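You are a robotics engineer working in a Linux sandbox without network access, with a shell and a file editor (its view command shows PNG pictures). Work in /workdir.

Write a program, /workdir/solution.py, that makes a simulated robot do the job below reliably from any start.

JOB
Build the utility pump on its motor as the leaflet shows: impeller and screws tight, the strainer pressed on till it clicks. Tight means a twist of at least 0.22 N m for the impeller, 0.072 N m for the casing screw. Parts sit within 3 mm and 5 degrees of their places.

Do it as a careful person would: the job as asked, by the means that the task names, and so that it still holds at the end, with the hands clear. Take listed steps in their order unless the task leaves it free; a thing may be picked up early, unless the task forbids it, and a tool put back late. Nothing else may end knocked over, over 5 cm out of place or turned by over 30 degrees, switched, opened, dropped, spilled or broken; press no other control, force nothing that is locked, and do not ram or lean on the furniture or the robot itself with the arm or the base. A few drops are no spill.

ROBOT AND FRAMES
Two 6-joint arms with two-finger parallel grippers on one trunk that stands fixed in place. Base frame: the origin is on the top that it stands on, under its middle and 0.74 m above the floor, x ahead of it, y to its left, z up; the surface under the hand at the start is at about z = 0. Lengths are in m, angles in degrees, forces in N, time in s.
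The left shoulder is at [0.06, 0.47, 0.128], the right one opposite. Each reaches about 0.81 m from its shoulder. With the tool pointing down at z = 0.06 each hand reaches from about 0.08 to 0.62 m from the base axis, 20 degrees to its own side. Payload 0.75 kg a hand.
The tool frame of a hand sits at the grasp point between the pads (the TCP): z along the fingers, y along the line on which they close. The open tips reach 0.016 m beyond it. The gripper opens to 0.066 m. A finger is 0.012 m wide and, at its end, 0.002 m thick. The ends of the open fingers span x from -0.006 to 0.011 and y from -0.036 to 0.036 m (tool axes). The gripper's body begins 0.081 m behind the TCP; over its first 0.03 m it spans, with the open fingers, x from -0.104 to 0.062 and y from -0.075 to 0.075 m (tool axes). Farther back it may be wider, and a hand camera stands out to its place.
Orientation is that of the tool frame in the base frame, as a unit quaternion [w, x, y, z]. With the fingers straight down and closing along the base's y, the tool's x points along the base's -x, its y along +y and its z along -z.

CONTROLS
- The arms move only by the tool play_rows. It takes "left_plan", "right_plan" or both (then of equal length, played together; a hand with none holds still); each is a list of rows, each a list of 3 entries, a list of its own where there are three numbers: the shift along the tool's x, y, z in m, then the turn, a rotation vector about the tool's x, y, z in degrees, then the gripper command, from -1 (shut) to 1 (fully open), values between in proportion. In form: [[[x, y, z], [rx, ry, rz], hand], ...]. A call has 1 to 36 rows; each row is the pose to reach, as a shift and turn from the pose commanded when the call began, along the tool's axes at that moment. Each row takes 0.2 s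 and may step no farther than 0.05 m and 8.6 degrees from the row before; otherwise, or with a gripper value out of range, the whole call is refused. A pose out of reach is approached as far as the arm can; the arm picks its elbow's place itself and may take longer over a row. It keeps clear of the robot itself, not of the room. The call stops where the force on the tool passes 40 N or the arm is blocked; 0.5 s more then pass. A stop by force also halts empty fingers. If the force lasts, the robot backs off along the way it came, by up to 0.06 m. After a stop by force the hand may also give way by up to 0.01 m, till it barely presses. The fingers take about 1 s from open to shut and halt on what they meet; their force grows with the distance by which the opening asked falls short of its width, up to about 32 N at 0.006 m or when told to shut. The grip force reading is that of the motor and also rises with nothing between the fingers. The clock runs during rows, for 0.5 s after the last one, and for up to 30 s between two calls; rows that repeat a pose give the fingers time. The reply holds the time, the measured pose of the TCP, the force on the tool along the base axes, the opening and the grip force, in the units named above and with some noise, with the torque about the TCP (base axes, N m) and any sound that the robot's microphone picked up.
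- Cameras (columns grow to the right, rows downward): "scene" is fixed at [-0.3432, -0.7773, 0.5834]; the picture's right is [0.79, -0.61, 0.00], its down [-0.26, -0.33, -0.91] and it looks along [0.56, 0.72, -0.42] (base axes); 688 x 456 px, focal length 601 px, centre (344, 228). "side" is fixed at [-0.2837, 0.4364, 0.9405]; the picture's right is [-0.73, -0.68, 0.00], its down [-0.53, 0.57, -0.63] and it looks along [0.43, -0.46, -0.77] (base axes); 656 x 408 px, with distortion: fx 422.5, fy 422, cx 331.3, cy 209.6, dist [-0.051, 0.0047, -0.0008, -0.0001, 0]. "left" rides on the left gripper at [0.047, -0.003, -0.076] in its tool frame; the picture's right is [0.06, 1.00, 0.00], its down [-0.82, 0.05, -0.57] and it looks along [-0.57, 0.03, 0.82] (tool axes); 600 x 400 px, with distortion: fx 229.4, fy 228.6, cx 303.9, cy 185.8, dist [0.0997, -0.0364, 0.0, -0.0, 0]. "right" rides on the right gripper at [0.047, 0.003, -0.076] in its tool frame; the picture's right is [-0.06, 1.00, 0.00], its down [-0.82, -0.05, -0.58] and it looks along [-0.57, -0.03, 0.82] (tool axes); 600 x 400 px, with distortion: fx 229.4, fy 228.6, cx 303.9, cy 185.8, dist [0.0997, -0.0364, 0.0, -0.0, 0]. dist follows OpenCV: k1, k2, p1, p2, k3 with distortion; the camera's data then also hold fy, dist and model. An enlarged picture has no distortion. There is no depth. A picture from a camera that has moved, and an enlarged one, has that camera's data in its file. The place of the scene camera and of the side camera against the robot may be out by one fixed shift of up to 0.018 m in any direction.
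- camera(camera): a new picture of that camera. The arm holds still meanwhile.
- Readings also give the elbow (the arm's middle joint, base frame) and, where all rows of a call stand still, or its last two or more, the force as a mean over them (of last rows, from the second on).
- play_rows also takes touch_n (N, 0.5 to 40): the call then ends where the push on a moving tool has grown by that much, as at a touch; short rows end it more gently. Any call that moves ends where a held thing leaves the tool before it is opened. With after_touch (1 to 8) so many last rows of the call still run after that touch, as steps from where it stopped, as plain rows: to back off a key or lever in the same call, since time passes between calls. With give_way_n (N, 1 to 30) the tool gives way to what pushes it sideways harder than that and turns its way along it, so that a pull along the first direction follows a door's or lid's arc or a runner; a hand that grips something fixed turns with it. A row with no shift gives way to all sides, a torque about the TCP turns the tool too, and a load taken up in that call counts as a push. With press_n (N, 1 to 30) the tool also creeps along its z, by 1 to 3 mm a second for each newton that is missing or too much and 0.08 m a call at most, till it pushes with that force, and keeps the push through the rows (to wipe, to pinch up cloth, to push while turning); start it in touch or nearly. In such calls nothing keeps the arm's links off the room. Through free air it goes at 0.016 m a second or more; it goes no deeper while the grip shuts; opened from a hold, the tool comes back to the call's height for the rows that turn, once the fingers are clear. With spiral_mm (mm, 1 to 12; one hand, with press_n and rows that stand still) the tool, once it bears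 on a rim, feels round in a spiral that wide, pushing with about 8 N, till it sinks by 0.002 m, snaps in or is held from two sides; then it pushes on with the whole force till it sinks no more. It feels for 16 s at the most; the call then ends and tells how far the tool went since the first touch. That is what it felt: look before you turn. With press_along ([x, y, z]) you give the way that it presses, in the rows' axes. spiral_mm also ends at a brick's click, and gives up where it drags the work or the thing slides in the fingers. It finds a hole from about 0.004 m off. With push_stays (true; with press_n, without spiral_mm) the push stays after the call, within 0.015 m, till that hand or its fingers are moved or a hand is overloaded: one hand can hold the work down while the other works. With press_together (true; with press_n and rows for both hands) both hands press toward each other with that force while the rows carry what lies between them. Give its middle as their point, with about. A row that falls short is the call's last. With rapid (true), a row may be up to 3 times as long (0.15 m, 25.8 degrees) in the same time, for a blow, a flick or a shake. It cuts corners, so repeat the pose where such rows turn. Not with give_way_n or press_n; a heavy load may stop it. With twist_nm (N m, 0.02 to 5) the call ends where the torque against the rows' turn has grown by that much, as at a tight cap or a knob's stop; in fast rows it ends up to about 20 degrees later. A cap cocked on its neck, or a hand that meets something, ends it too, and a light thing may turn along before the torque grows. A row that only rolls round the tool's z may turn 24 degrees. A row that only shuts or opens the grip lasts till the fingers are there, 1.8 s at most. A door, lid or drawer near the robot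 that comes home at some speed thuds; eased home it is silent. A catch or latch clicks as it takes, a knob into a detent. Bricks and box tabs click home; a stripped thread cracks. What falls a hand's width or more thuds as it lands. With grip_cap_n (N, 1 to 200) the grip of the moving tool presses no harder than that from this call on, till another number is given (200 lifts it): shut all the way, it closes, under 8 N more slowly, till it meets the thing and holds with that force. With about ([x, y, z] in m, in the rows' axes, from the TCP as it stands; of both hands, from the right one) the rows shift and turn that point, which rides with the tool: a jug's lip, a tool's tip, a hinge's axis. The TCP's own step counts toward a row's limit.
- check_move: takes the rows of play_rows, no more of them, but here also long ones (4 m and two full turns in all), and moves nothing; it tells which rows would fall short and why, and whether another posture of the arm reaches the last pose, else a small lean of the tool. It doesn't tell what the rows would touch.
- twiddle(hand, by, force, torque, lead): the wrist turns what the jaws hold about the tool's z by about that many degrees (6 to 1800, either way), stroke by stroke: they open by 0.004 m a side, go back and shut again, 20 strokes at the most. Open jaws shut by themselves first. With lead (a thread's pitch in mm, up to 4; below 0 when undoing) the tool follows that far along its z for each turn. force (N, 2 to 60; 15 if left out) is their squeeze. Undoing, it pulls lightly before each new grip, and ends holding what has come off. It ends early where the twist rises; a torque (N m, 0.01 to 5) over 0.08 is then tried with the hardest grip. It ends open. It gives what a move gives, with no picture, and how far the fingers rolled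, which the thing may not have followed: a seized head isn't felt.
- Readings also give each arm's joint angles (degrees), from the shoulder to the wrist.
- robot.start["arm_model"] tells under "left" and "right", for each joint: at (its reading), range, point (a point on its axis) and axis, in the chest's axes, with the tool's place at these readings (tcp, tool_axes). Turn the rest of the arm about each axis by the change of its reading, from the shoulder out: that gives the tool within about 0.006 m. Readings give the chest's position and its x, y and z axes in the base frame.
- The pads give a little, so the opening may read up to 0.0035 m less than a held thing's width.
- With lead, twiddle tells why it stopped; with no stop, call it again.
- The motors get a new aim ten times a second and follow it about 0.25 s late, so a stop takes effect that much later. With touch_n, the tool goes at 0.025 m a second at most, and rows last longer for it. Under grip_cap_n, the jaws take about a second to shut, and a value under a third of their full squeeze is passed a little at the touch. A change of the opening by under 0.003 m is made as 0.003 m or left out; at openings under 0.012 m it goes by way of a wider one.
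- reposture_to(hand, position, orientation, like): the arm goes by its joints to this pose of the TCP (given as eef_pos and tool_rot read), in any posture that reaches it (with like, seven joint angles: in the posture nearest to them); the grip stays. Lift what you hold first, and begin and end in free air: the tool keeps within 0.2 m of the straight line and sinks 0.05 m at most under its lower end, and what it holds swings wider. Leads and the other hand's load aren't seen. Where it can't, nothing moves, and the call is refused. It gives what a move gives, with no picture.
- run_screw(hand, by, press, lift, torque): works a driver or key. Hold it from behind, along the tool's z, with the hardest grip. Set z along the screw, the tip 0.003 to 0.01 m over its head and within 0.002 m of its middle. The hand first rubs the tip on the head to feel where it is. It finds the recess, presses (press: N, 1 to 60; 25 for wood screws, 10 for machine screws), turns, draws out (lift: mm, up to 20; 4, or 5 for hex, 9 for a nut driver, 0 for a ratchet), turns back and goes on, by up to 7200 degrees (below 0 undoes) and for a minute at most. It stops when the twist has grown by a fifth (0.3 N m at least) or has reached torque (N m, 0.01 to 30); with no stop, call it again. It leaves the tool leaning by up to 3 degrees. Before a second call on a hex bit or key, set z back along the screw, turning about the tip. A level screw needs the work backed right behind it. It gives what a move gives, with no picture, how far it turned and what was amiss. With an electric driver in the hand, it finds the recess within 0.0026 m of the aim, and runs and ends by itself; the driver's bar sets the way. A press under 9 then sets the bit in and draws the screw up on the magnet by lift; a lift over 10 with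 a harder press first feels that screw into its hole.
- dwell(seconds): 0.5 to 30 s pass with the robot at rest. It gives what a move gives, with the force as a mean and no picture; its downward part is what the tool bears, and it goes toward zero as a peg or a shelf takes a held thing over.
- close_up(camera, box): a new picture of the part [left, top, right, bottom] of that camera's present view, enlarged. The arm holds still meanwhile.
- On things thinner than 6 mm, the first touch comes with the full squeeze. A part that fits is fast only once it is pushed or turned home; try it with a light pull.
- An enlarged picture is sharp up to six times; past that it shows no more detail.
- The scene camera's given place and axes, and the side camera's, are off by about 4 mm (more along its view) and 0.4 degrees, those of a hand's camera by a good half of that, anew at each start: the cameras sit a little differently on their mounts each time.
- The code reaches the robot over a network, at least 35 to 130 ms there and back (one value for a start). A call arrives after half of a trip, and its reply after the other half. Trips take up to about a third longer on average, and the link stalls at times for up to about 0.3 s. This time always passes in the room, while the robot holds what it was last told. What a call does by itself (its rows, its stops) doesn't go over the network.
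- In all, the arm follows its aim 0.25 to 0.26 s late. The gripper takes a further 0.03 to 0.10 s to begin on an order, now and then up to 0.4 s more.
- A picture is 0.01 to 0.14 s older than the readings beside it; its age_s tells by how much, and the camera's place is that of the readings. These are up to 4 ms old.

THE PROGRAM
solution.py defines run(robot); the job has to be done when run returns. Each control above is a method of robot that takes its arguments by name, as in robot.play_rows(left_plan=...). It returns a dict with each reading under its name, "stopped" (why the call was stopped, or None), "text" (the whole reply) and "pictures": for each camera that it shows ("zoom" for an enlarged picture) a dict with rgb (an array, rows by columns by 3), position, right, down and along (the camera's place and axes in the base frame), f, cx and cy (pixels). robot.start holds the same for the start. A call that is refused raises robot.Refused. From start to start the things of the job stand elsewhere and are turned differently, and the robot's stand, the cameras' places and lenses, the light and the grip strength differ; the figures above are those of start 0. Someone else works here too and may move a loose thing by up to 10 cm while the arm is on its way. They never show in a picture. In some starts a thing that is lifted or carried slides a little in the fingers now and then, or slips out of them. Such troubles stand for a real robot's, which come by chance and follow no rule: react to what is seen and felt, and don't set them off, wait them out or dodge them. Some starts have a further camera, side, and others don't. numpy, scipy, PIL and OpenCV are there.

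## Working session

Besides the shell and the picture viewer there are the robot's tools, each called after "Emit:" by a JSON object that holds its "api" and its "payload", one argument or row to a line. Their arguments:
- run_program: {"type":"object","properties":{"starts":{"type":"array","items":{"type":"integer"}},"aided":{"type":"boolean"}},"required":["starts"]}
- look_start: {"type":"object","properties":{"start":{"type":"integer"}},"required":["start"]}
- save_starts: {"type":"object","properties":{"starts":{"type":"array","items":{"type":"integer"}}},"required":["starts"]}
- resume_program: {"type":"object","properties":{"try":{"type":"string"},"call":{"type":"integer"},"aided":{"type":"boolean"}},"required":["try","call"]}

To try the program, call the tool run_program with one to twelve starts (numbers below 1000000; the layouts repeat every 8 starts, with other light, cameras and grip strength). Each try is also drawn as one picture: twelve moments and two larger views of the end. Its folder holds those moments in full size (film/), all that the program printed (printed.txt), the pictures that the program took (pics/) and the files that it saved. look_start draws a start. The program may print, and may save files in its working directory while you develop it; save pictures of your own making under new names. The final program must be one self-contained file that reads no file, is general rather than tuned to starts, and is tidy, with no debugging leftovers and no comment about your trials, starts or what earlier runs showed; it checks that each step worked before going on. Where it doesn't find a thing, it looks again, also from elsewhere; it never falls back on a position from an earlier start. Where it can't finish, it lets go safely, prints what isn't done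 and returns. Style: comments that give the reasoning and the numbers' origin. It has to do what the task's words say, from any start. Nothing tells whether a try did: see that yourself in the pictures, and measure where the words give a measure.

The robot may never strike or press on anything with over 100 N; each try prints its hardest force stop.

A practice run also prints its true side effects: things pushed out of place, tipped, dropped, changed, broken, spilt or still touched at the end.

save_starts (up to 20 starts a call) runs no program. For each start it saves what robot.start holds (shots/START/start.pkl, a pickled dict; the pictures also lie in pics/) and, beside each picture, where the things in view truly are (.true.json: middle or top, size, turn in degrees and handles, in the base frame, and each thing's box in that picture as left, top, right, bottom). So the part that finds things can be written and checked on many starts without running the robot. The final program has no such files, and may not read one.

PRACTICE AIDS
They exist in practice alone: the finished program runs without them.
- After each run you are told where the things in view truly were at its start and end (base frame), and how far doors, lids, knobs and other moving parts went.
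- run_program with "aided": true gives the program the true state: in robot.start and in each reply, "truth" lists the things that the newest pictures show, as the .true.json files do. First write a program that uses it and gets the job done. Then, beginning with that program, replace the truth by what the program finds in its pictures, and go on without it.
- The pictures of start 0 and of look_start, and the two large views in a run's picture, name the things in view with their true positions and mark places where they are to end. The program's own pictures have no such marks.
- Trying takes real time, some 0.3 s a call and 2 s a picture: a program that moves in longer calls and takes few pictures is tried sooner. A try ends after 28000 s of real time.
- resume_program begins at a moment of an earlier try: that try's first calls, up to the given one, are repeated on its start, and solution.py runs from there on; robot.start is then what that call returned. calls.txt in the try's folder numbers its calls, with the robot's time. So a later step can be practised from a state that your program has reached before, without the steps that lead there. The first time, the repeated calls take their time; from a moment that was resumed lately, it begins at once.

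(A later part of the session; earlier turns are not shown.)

View /workdir/v/a.png

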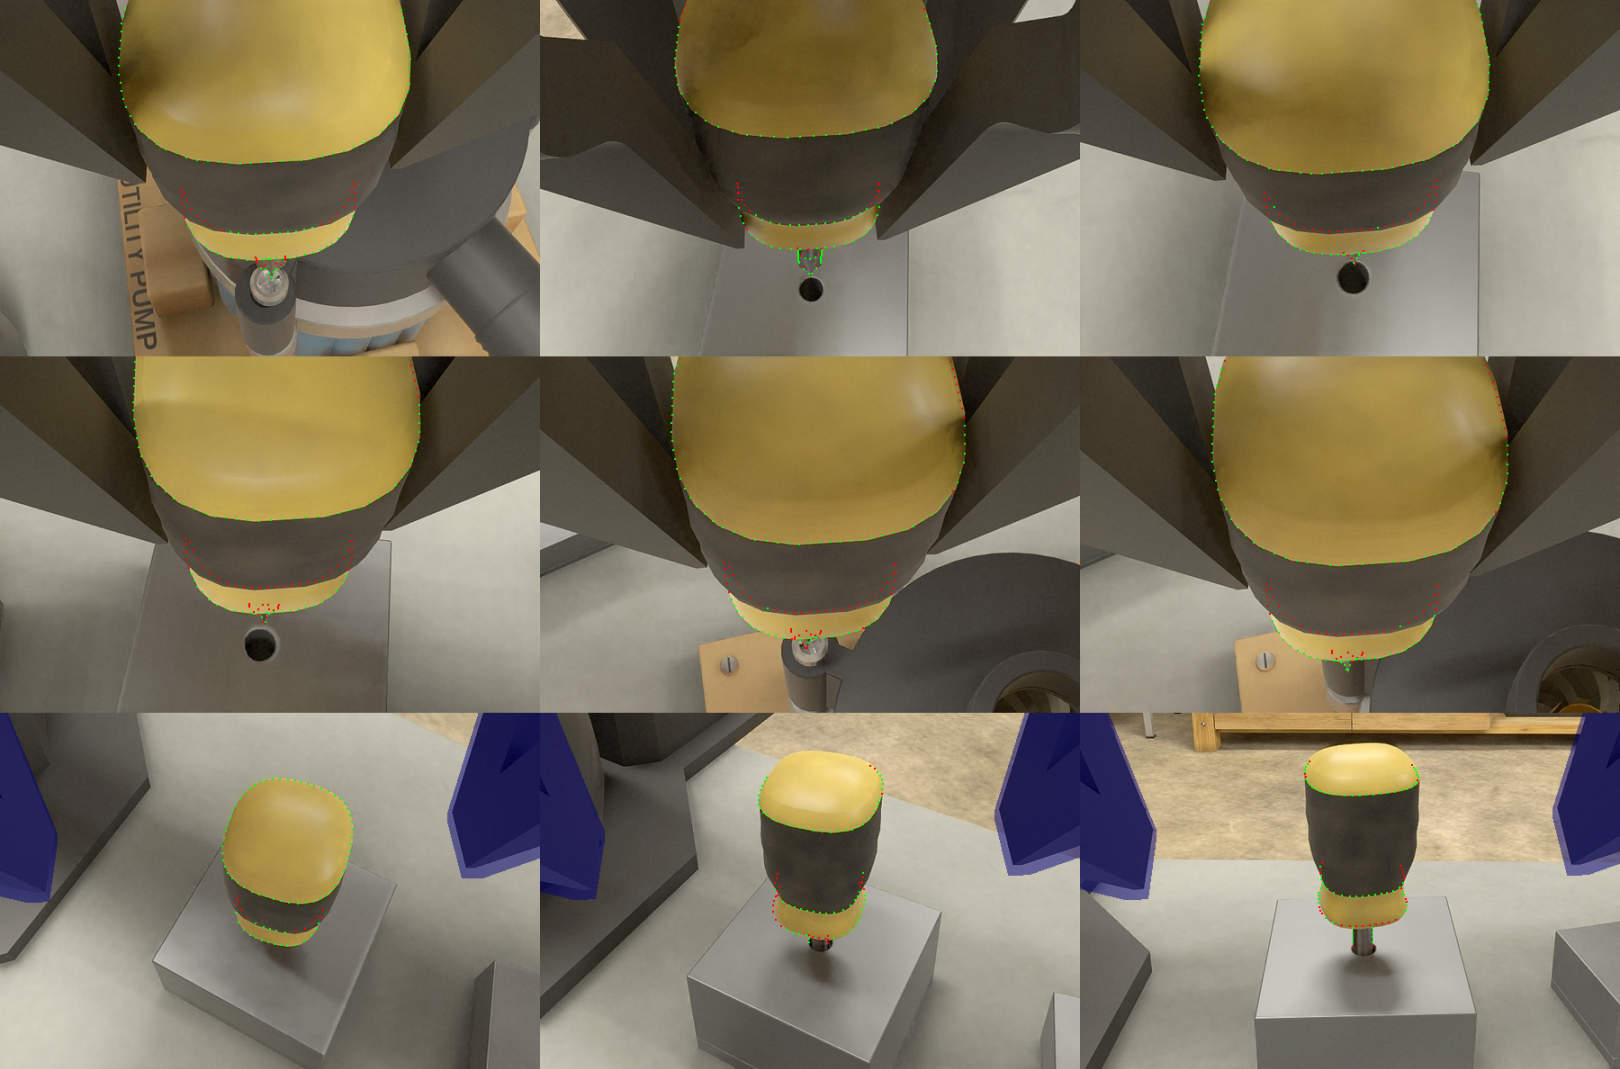

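```bash
cd /workdir; ls; wc -l src/*.py dev/*.py; cat solution.py
```

```text
dev
pics
runs
shots
solution.py
src
start0
v
    81 src/a_geom.py
    35 src/a_log.py
   259 src/b_vision.py
   390 src/c_arm.py
   130 src/d_parts.py
    22 src/e_find.py
   201 src/f_cell.py
    34 src/g_hands.py
    22 dev/dbg.py
   141 dev/exp.py
    81 dev/geo.py
     9 dev/kept.py
    23 dev/sess.py
    12 dev/sheet.py
     7 dev/ss.py
    11 dev/t1.py
    22 dev/t10.py
    17 dev/t11.py
    14 dev/t12.py
    31 dev/t13.py
     5 dev/t14.py
    23 dev/t15.py
    15 dev/t16.py
     8 dev/t17.py
    19 dev/t18.py
    24 dev/t19.py
    30 dev/t2.py
    18 dev/t20.py
    14 dev/t21.py
     8 dev/t22.py
     9 dev/t23.py
     6 dev/t24.py
    32 dev/t25.py
    19 dev/t26.py
    25 dev/t3.py
    31 dev/t4.py
    32 dev/t5.py
    31 dev/t6.py
    19 dev/t7.py
    47 dev/t8.py
    28 dev/t9.py
    50 dev/x0.py
    60 dev/x1.py
  2095 total
import sys; sys.path[:0]=['/workdir/src','/workdir/dev']
from exp import *
def run(robot):
    robot=Spy(robot); c=restore(robot,'029','inall'); L,R=c.arms; a=R
    for x in c.arms: x.note(robot.start)
    held=take_driver(c,a,shift(0.046,-0.286,0.005),0.083,0.0)
    E=np.array([135.6,-18.41,139.34])*MM; out=c.outward(a,E); top=0.0103
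    def above(z,r=0,lean=0):
        T=at_roll(a,E+UP*0.08,r); T[:3,:3]=spin(np.cross(polar(1,out),UP)*np.radians(lean))@T[:3,:3]; T[:3,3]=E+UP*z-T[:3,:3]@held[:3,3]; return T
    def where(tag,look=True):
        if look: p=L.snap(E+UP*0.01,0.02)
        tip=carry(a.tool,held[:3,3]); log(tag,(tip-E)*1000,a.force,'twist %.2f'%twist(a),'roll %.1f'%np.degrees(a.joints[5]),a.opening,[(round(p[2]*1000),y,t) for p,y,t in truth(robot,'casing screw') if p[1]<0])
    c.travel(a,[above(0.06,-90)])
    c.travel(L,[L.view(E+UP*0.01,d,c.outward(L,E),l,17) for d in (0.33,0.31) for l in (50,45,40)],grip=1)
    a.land(above(0.035,-90),held[:3,3],0.0015); held=see_driver(c,a,held)
    s=ear_screw(c,a,E,0.0062,0.04); E=s.place[:3,3]-UP*0.0062; log('E',E*1000)
    save(c,'over2',held=held,E=E)
    for k,(lean,force) in enumerate(((0,12),(0,16))):
        log('=== lean',lean,force)
        a.go(above(top+0.015,-90,lean)); a.land(above(top+0.012,-90,lean),held[:3,3],0.001); held=see_driver(c,a,held); a.land(above(top+0.003,-90,lean),held[:3,3],0.0005); where('over',False)
        q=a.joints_for(above(top-0.003,-90,lean)); goal=q+a.lead+a.strain(q,force)
        a.play([a.aim+(goal-a.aim)*min(1,(i+1)/4) for i in range(6)]); where('pressed')
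        for r in (-75,-60,-45,-30,-15,0,30,60,90):
            roll(a,r,6); a.play([a.aim]); where('rolled')
            if a.opening<0.032: return
        held=see_driver(c,a,held)
        a.rise(0.012+force*0.001); where('risen',False)
```

```bash
cd /workdir; cat src/a_geom.py src/a_log.py src/b_vision.py
```

```text
import cv2
import numpy as np
from scipy.spatial.transform import Rotation

MM = 0.001
UP = np.array([0.0, 0.0, 1.0])


# ---------------------------------------------------------------------------------------
# Poses are 4 x 4 matrices, lengths are in m and angles in degrees unless said otherwise.
# ---------------------------------------------------------------------------------------

def pose(rotation=None, position=(0, 0, 0)):
    result = np.eye(4)
    if rotation is not None:
        result[:3, :3] = rotation
    result[:3, 3] = position
    return result


def shift(x=0.0, y=0.0, z=0.0):
    return pose(None, (x, y, z))


def spin(vector):
    """The rotation matrix of a rotation vector in radians."""
    return cv2.Rodrigues(np.asarray(vector, float))[0]


def spin_vector(rotation):
    return Rotation.from_matrix(rotation).as_rotvec()


def turn_z(degrees):
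    return pose(spin(UP * np.radians(degrees)))


def inverse(frame):
    return pose(frame[:3, :3].T, -frame[:3, :3].T @ frame[:3, 3])


def carry(frame, points):
    return np.asarray(points) @ frame[:3, :3].T + frame[:3, 3]


def nudge(frame, step):
    """The frame shifted by step[:3] and turned by step[3:] (radians), in its own axes."""
    return frame @ pose(spin(step[3:]), step[:3])


def gap(frame, other):
    """The step with which nudge() takes frame to other."""
    between = inverse(frame) @ other
    return np.r_[between[:3, 3], spin_vector(between[:3, :3])]


def unit(vector):
    return vector / np.linalg.norm(vector, axis=-1, keepdims=True)


def wrap(degrees, period=360.0):
    return (degrees + period / 2) % period - period / 2


def bearing(vector):
    return float(np.degrees(np.arctan2(vector[1], vector[0])))


def angle_between(a, b):
    return float(np.degrees(np.arctan2(np.linalg.norm(np.cross(a, b)), np.dot(a, b))))


def swing(a, b):
    """The smallest rotation that takes direction a to direction b."""
    axis = np.cross(a, b)
    return spin(axis / max(np.linalg.norm(axis), 1e-12) * np.radians(angle_between(a, b)))


def polar(radius, degrees, z=0.0):
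    angle = np.radians(degrees)
    return np.array([radius * np.cos(angle), radius * np.sin(angle), z])
import os, sys, time, pickle, numpy as np, cv2
np.set_printoptions(precision=2, suppress=True, linewidth=220)
STATE = dict(n=0, robot=None, t0=time.time(), pics=0)
def log(*a):
    with open(STATE.get('file', 'log.txt'), 'a') as f: print('[%d %.0fs]' % (STATE['n'], STATE.get('t', 0)), *a, file=f)
def remarks(r):
    return [l for l in r['text'].split('\n') if l and not l.startswith(('left_', 'right_', 'chest', 't:', 'stops so far', 'left joints', 'right joints'))]
class Spy:
    """counts calls"""
    def __init__(s, robot):
        s.r = robot; s.start = robot.start; s.Refused = robot.Refused; s.truth = robot.start.get('truth'); STATE['robot'] = s
    def __getattr__(s, k):
        f = getattr(s.r, k)
        def g(**kw):
            r = f(**kw); STATE['n'] += 1
            if 't' in r: STATE['t'] = r['t']
            if r.get('truth'): s.truth = r['truth']
            if k not in ('close_up', 'camera') and remarks(r) and remarks(r) != ['every row is in reach']: log(k, remarks(r))
            return r
        return g
def keep_picture(arm, picture):
    picture.number = STATE['n']
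    os.makedirs('kept', exist_ok=True)
    pickle.dump(dict(hand=arm.name, joints=picture.joints, frame=picture.frame, mount=arm.mount, opening=arm.opening, f=picture.f, centre=picture.centre,
                     values=arm.calibration.values.copy(), png=cv2.imencode('.png', picture.rgb)[1], masked=np.packbits(picture.masked)), open('kept/%04d.pkl' % STATE['n'], 'wb'))
def show(picture, items, tag=''):
    from dbg import draw
    os.makedirs('seen', exist_ok=True)
    im = np.ascontiguousarray(draw(picture, items, flip=True))
    cv2.putText(im, '%s %s' % (getattr(picture, 'number', ''), tag), (5, 18), 0, 0.55, (255, 0, 255), 2)
    STATE['pics'] += 1
    cv2.imwrite('seen/%04d_%03d.jpg' % (getattr(picture, 'number', 0), STATE['pics']), im[..., ::-1], [1, 90])
def keep_move(arm, piece):
    with open('moves.txt', 'a') as f:
        print(STATE['n'], arm.name, len(piece), *('%.3f' % v for v in np.degrees(np.r_[arm.aim, arm.joints])), '%.4f' % arm.opening, *arm.force, *arm.torque, file=f)
from a_geom import *  # BUILD-DROP
from a_log import log, remarks, keep_picture, keep_move, show  # BUILD-DROP


# ---------------------------------------------------------------------------------------
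# Seeing: the outline of a part of known shape is laid over the edges in a picture.
# Edges, unlike colours, stay where they are when the light changes.
# ---------------------------------------------------------------------------------------

class Shape:
    """What a part looks like, in mm in its own frame (z up its axis).

    tubes   (x, y, inner radius, outer radius, bottom, top): solids that hide edges
    boxes   (x0, x1, y0, y1, z0, z1): likewise
    circles (x, y, z, radius) and lines (from, to): edges that show
    sides   (x, y, radius, bottom, top): round walls, whose outline moves with the eye
    """

    def __init__(self, tubes=(), boxes=(), circles=(), lines=(), sides=()):
        self.tubes = np.reshape(tubes, (-1, 6)) * MM
        self.boxes = np.reshape(boxes, (-1, 3, 2)) * MM
        self.circles = np.reshape(circles, (-1, 4)) * MM
        self.lines = np.reshape(lines, (-1, 2, 3)) * MM
        self.sides = np.reshape(sides, (-1, 5)) * MM

    def __add__(self, other):
        both = Shape()
        for name, rows in vars(self).items():
            setattr(both, name, np.concatenate([rows, getattr(other, name)]))
        return both

    def hides(self, points, eye):
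        """Which points are hidden from the eye. Solids shrink by 0.15 mm, or each would
        hide its own edges."""
        slack = 0.15 * MM
        ray = eye - points
        ray[np.abs(ray) < 1e-9] = 1e-9
        hidden = np.zeros(len(points), bool)
        flat = np.sum(ray[:, :2] ** 2, 1)
        for x, y, inner, outer, bottom, top in self.tubes:
            ends = (np.array([[bottom + slack], [top - slack]]) - points[:, 2]) / ray[:, 2]
            first, last = np.maximum(ends.min(0), 0), np.minimum(ends.max(0), 1)
            start = points[:, :2] - (x, y)
            nearest = np.clip(-np.sum(start * ray[:, :2], 1) / flat, first, last)
            out = [np.hypot(*(start + t[:, None] * ray[:, :2]).T) for t in (first, last, nearest)]
            hidden |= ((first < last) & (out[2] < outer - slack)
                       & (np.maximum(out[0], out[1]) > inner + slack))
        for box in self.boxes:
            ends = ((box + (slack, -slack))[None] - points[:, :, None]) / ray[:, :, None]
            hidden |= np.maximum(ends.min(2).max(1), 0) < np.minimum(ends.max(2).min(1), 1)
        return hidden

    def edges(self, eye, spacing):
        """Points on the edges that the eye sees, with their directions and edge numbers."""
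        points, ways = [], []
        for x, y, z, radius in self.circles:
            angle = np.linspace(0, 2 * np.pi, max(12, int(2 * np.pi * radius / spacing)), False)
            cos, sin = np.cos(angle), np.sin(angle)
            points.append(np.c_[x + radius * cos, y + radius * sin, z + 0 * cos])
            ways.append(np.c_[-sin, cos, 0 * cos])
        lines = list(self.lines)
        for x, y, radius, bottom, top in self.sides:
            toward = eye[:2] - (x, y)
            half = np.degrees(np.arccos(min(1, radius / max(np.linalg.norm(toward), 1e-9))))
            for side in (-half, half):
                foot = polar(radius, bearing(toward) + side) + (x, y, 0)
                lines.append((foot + bottom * UP, foot + top * UP))
        for start, end in lines:
            count = max(1, int(np.linalg.norm(end - start) / spacing))
            points.append(start + np.outer((np.arange(count) + 0.5) / count, end - start))
            ways.append(np.tile(unit(end - start), (count, 1)))
        numbers = np.concatenate([np.full(len(p), i) for i, p in enumerate(points)])
        points, ways = np.concatenate(points), np.concatenate(ways)
        seen = ~self.hides(points, eye)
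        return points[seen], ways[seen], numbers[seen]


class Picture:
    """An undistorted picture. `frame` is the camera's pose (x right, y down, z ahead)."""

    def __init__(self, data):
        self.rgb = np.asarray(data["rgb"])
        self.f, self.centre = data["f"], np.array([data["cx"], data["cy"]]) - 0.5
        axes = np.column_stack([data["right"], data["down"], data["along"]])
        self.frame = pose(Rotation.from_matrix(axes).as_matrix(), data["position"])
        self.size = np.array(self.rgb.shape[1::-1])
        self.masked = np.zeros(self.rgb.shape[:2], np.uint8)
        # On a log scale an edge between two blacks counts like one between two whites.
        self.tone = np.log(self.rgb.astype(np.float32) + 20)
        self._slopes = {}

    def pixel(self, points):
        """Where points given in the camera's frame show."""
        return self.centre + self.f * points[..., :2] / np.maximum(points[..., 2:], 1e-6)

    def ray(self, pixels):
        flat = (np.asarray(pixels, float) - self.centre) / self.f
        return np.concatenate([flat, np.ones_like(flat[..., :1])], -1)

    def shows(self, pixels, border=3):
        inside = np.all((pixels > border) & (pixels < self.size - 1 - border), -1)
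        column, row = np.clip(np.rint(pixels), 0, self.size - 1).astype(int).T
        return inside & (self.masked[row, column] == 0)

    def slopes(self, blur):
        """The tone's gradients along columns and rows, and the level that grain gives them."""
        if blur not in self._slopes:
            soft = cv2.GaussianBlur(self.tone, (0, 0), blur)
            along = [cv2.Scharr(soft, -1, *way, scale=1 / 32) for way in ((1, 0), (0, 1))]
            power = np.mean(along[0][::3, ::3] ** 2 + along[1][::3, ::3] ** 2, -1)
            grain = np.sqrt(np.median(np.append(power[self.masked[::3, ::3] == 0], 0)))
            self._slopes[blur] = (*along, float(grain) + 0.001 / blur)
        return self._slopes[blur]

    def edge_field(self, blur):
        """Per pixel, an edge's direction as a doubled angle, of length 1 where it is clear."""
        dx, dy, grain = self.slopes(blur)
        xx, yy, xy = np.mean(dx * dx, -1), np.mean(dy * dy, -1), np.mean(dx * dy, -1)
        field = np.dstack([xx - yy, 2 * xy]) / (xx + yy + (3 * grain) ** 2)[..., None]
        field[self.masked > 0] = 0
        return field

    def overhead(self, scale, low, high):
        """The bench between two corners as the same eye would see it looking straight down."""
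        eye = self.frame[:3, 3]
        columns, rows = ((np.array(high) - low) / scale).astype(int)
        axes = np.diag([1.0, -1.0, -1.0])
        f, cx, cy = eye[2] / scale, (eye[0] - low[0]) / scale, (high[1] - eye[1]) / scale
        own = np.array([[self.f, 0, self.centre[0]], [0, self.f, self.centre[1]], [0, 0, 1]])
        back = own @ self.frame[:3, :3].T @ axes @ np.array([[1, 0, 0.5 - cx], [0, 1, 0.5 - cy], [0, 0, f]])
        flags = cv2.INTER_LINEAR | cv2.WARP_INVERSE_MAP
        rgb = cv2.warpPerspective(self.rgb, back, (columns, rows), flags=flags, borderMode=cv2.BORDER_REPLICATE)
        result = Picture(dict(rgb=rgb, f=f, cx=cx, cy=cy, position=eye, right=axes[0], down=axes[1], along=axes[2]))
        result.masked = cv2.warpPerspective(self.masked, back, (columns, rows), flags=flags, borderValue=1)
        result.masked[np.tensordot(back[2, :2], np.indices((rows, columns))[::-1], 1) + back[2, 2] <= 0] = 1
        return result

    def colour(self, place, points):
        """The median log colour at points of a frame (given in the camera's), or None."""
        pixels = self.pixel(carry(place, points))
        columns, rows = np.rint(pixels[self.shows(pixels)]).astype(int).T
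        return np.median(self.tone[rows, columns], 0) if len(rows) > len(points) / 4 else None

    def outline(self, shape, place, step, screens=(), anywhere=False):
        """The edges of a shape at `place` (in the camera's frame), `step` pixels apart, but
        for those behind screens, which are (shape, place) pairs."""
        distance = max(np.linalg.norm(place[:3, 3]), 0.08)
        points, ways, numbers = shape.edges(inverse(place)[:3, 3], step * distance / self.f)
        here = carry(place, points)
        pixels = self.pixel(here)
        along = self.pixel(here + 1e-5 * ways @ place[:3, :3].T) - pixels
        keep = (here[:, 2] > 0.02) & (anywhere | self.shows(pixels)) & (np.linalg.norm(along, axis=1) > 1e-9)
        for screen, at in screens:
            keep &= ~screen.hides(carry(inverse(at), here), inverse(at)[:3, 3])
        normals = unit(along[keep])[:, ::-1] * (1, -1)
        return points[keep], pixels[keep], normals, numbers[keep]

    def across(self, pixels, normals, reach, blur):
        """For each outline point, how far along its normal the likeliest edge lies, and
        how clear that is (0 to 1)."""
        dx, dy, grain = self.slopes(blur)
        steps = np.arange(-np.ceil(reach) - 1, np.ceil(reach) + 1.1, 0.5, dtype=np.float32)
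        grid = (pixels[:, None] + steps[:, None] * normals[:, None]).astype(np.float32)
        gx, gy = (cv2.remap(d, grid[..., 0], grid[..., 1], cv2.INTER_CUBIC) for d in (dx, dy))
        nx, ny = normals[:, 0, None, None], normals[:, 1, None, None]
        power = np.mean((gx * nx + gy * ny) ** 2, -1)
        skew = np.mean((gx * ny - gy * nx) ** 2, -1)
        clear = (power / (power + 6 * skew + (3 * grain) ** 2))[:, 1:-1]
        before, at, after = (np.sqrt(power[:, i:len(steps) - 2 + i]) for i in range(3))
        merit = ((at >= before) & (at > after)) * clear * at ** 0.3
        best = np.argmax(merit * np.exp(-(steps[1:-1] / reach) ** 2), 1)
        pick = np.arange(len(pixels)), best
        bend = np.maximum(2 * at[pick] - before[pick] - after[pick], 1e-9)
        offsets = steps[1:-1][best] + np.clip(0.25 * (after[pick] - before[pick]) / bend, -0.5, 0.5)
        return offsets, clear[pick] * (merit[pick] > 0)


class Fit:
    """A shape's place, the share of its outline that lies on edges, and how many points."""

    def __init__(self, place, score, count, weight=None):
        self.place, self.score, self.count, self.weight = place, score, count, weight


def fit(picture, shape, place, spread, reaches=(6, 4, 3, 2, 1.5, 1.5), screens=(), expected=None):
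    """Draws a shape's outline onto the nearest edges by Gauss-Newton steps.

    spread: how far the shape may be from the expected place, along and about its own axes
    (m, degrees); it holds what the picture leaves open, such as a ring's turn.
    """
    expected = place if expected is None else expected
    stiffness = np.diag(1 / np.r_[spread[:3], np.radians(spread[3:])] ** 2)
    score, count, weight = 0.0, 0, stiffness
    for reach in reaches:
        points, pixels, normals, _ = picture.outline(shape, place, 3, screens)
        count = len(points)
        if count < 8:
            return Fit(place, 0.0, count, stiffness)
        offsets, clear = picture.across(pixels, normals, reach, 1.0 if reach < 5 else 1.6)
        targets = np.sum(pixels * normals, 1) + offsets
        for _ in range(3):
            here = carry(place, points)
            misses = targets - np.sum(picture.pixel(here) * normals, 1)
            push = np.c_[normals, -np.sum(normals * here[:, :2], 1) / here[:, 2]]
            push = push * (picture.f / here[:, 2:]) @ place[:3, :3]
            rows = np.c_[push, np.cross(points, push)]
            # Neighbouring points err together, so each counts as good to 1.5 px only.
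            trust = clear * np.maximum(0, 1 - (misses / reach) ** 2) ** 2 / max(1.5, reach / 2) ** 2
            weight = rows.T @ (rows * trust[:, None]) + stiffness
            pull = rows.T @ (trust * misses) + stiffness @ gap(place, expected)
            place = nudge(place, np.linalg.solve(weight, pull))
        score = float(np.mean(clear * np.exp(-(misses / 1.0) ** 2)))
    return Fit(place, score, count, weight)


def slide_search(picture, shape, guesses, reach, screens=(), keep=4, blur=1.6):
    """Slides the outline of each guessed place over the picture by up to `reach` (m). Gives
    the best matches as (share of the outline on edges, the guess, the ray to its origin)."""
    depth = np.linalg.norm(guesses[0][:3, 3])
    span = int(min(reach * picture.f / depth, picture.size.max()) / 2) + 1
    field = cv2.GaussianBlur(picture.edge_field(blur), (0, 0), 1.2)[::2, ::2]
    height, width = field.shape[:2]
    found = []
    for place in guesses:
        _, pixels, normals, _ = picture.outline(shape, place, 3, screens, anywhere=reach > 1)
        if len(pixels) < 8:
            continue
        cells = np.rint(pixels / 2).astype(int)
        low, size = cells.min(0), np.ptp(cells, axis=0) + 1
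        stencil = np.zeros((*size[::-1], 2), np.float32)
        np.add.at(stencil, tuple((cells - low).T[::-1]),
                  np.c_[normals[:, 0] ** 2 - normals[:, 1] ** 2, 2 * normals.prod(1)])
        padded = np.pad(field, ((size[1], size[1]), (size[0], size[0]), (0, 0)))
        first = np.maximum(low - span, -size) if reach < 1 else -size
        last = np.minimum(low + span, (width, height)) if reach < 1 else np.array([width, height])
        window = padded[first[1] + size[1]:last[1] + 2 * size[1], first[0] + size[0]:last[0] + 2 * size[0]]
        match = cv2.matchTemplate(window, stencil, cv2.TM_CCORR) / (len(pixels) + 10)
        for _ in range(2 if len(guesses) > 1 else keep):
            _, value, _, at = cv2.minMaxLoc(match)
            found.append((value, place, picture.ray(picture.pixel(place[:3, 3]) + 2 * (at + first - low))))
            cv2.circle(match, at, 3 if reach < 1 else int(size.min() / 3) + 2, -1.0, -1)
    found.sort(key=lambda entry: -entry[0])
    return found[:keep]


def spot(picture, shape, guess, reach, spread, turns=(0,), scales=(1,), screens=(), level=True):
    """The best fit of a shape within `reach` of a guessed place (all in the camera's frame).

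    The guess is tried at several turns about its axis and distances from the eye. With
    `level`, a match that lies to one side stays at the height of the guess.
    """
    guesses = [pose(guess[:3, :3], guess[:3, 3] * scale) @ turn_z(turn) for turn in turns for scale in scales]
    best = Fit(guess, 0.0, 0)
    for _, place, ray in slide_search(picture, shape, guesses, reach, screens, 5, 2.0):
        axis = place[:3, 2] if level else unit(place[:3, 3])
        moved = pose(place[:3, :3], ray * (place[:3, 3] @ axis) / (ray @ axis))
        tried = fit(picture, shape, moved, spread, (10, 7, 5, 3, 2, 1.5, 1.5), screens)
        best = tried if tried.score * min(tried.count, 40) > best.score * min(best.count, 40) else best
    return best
```

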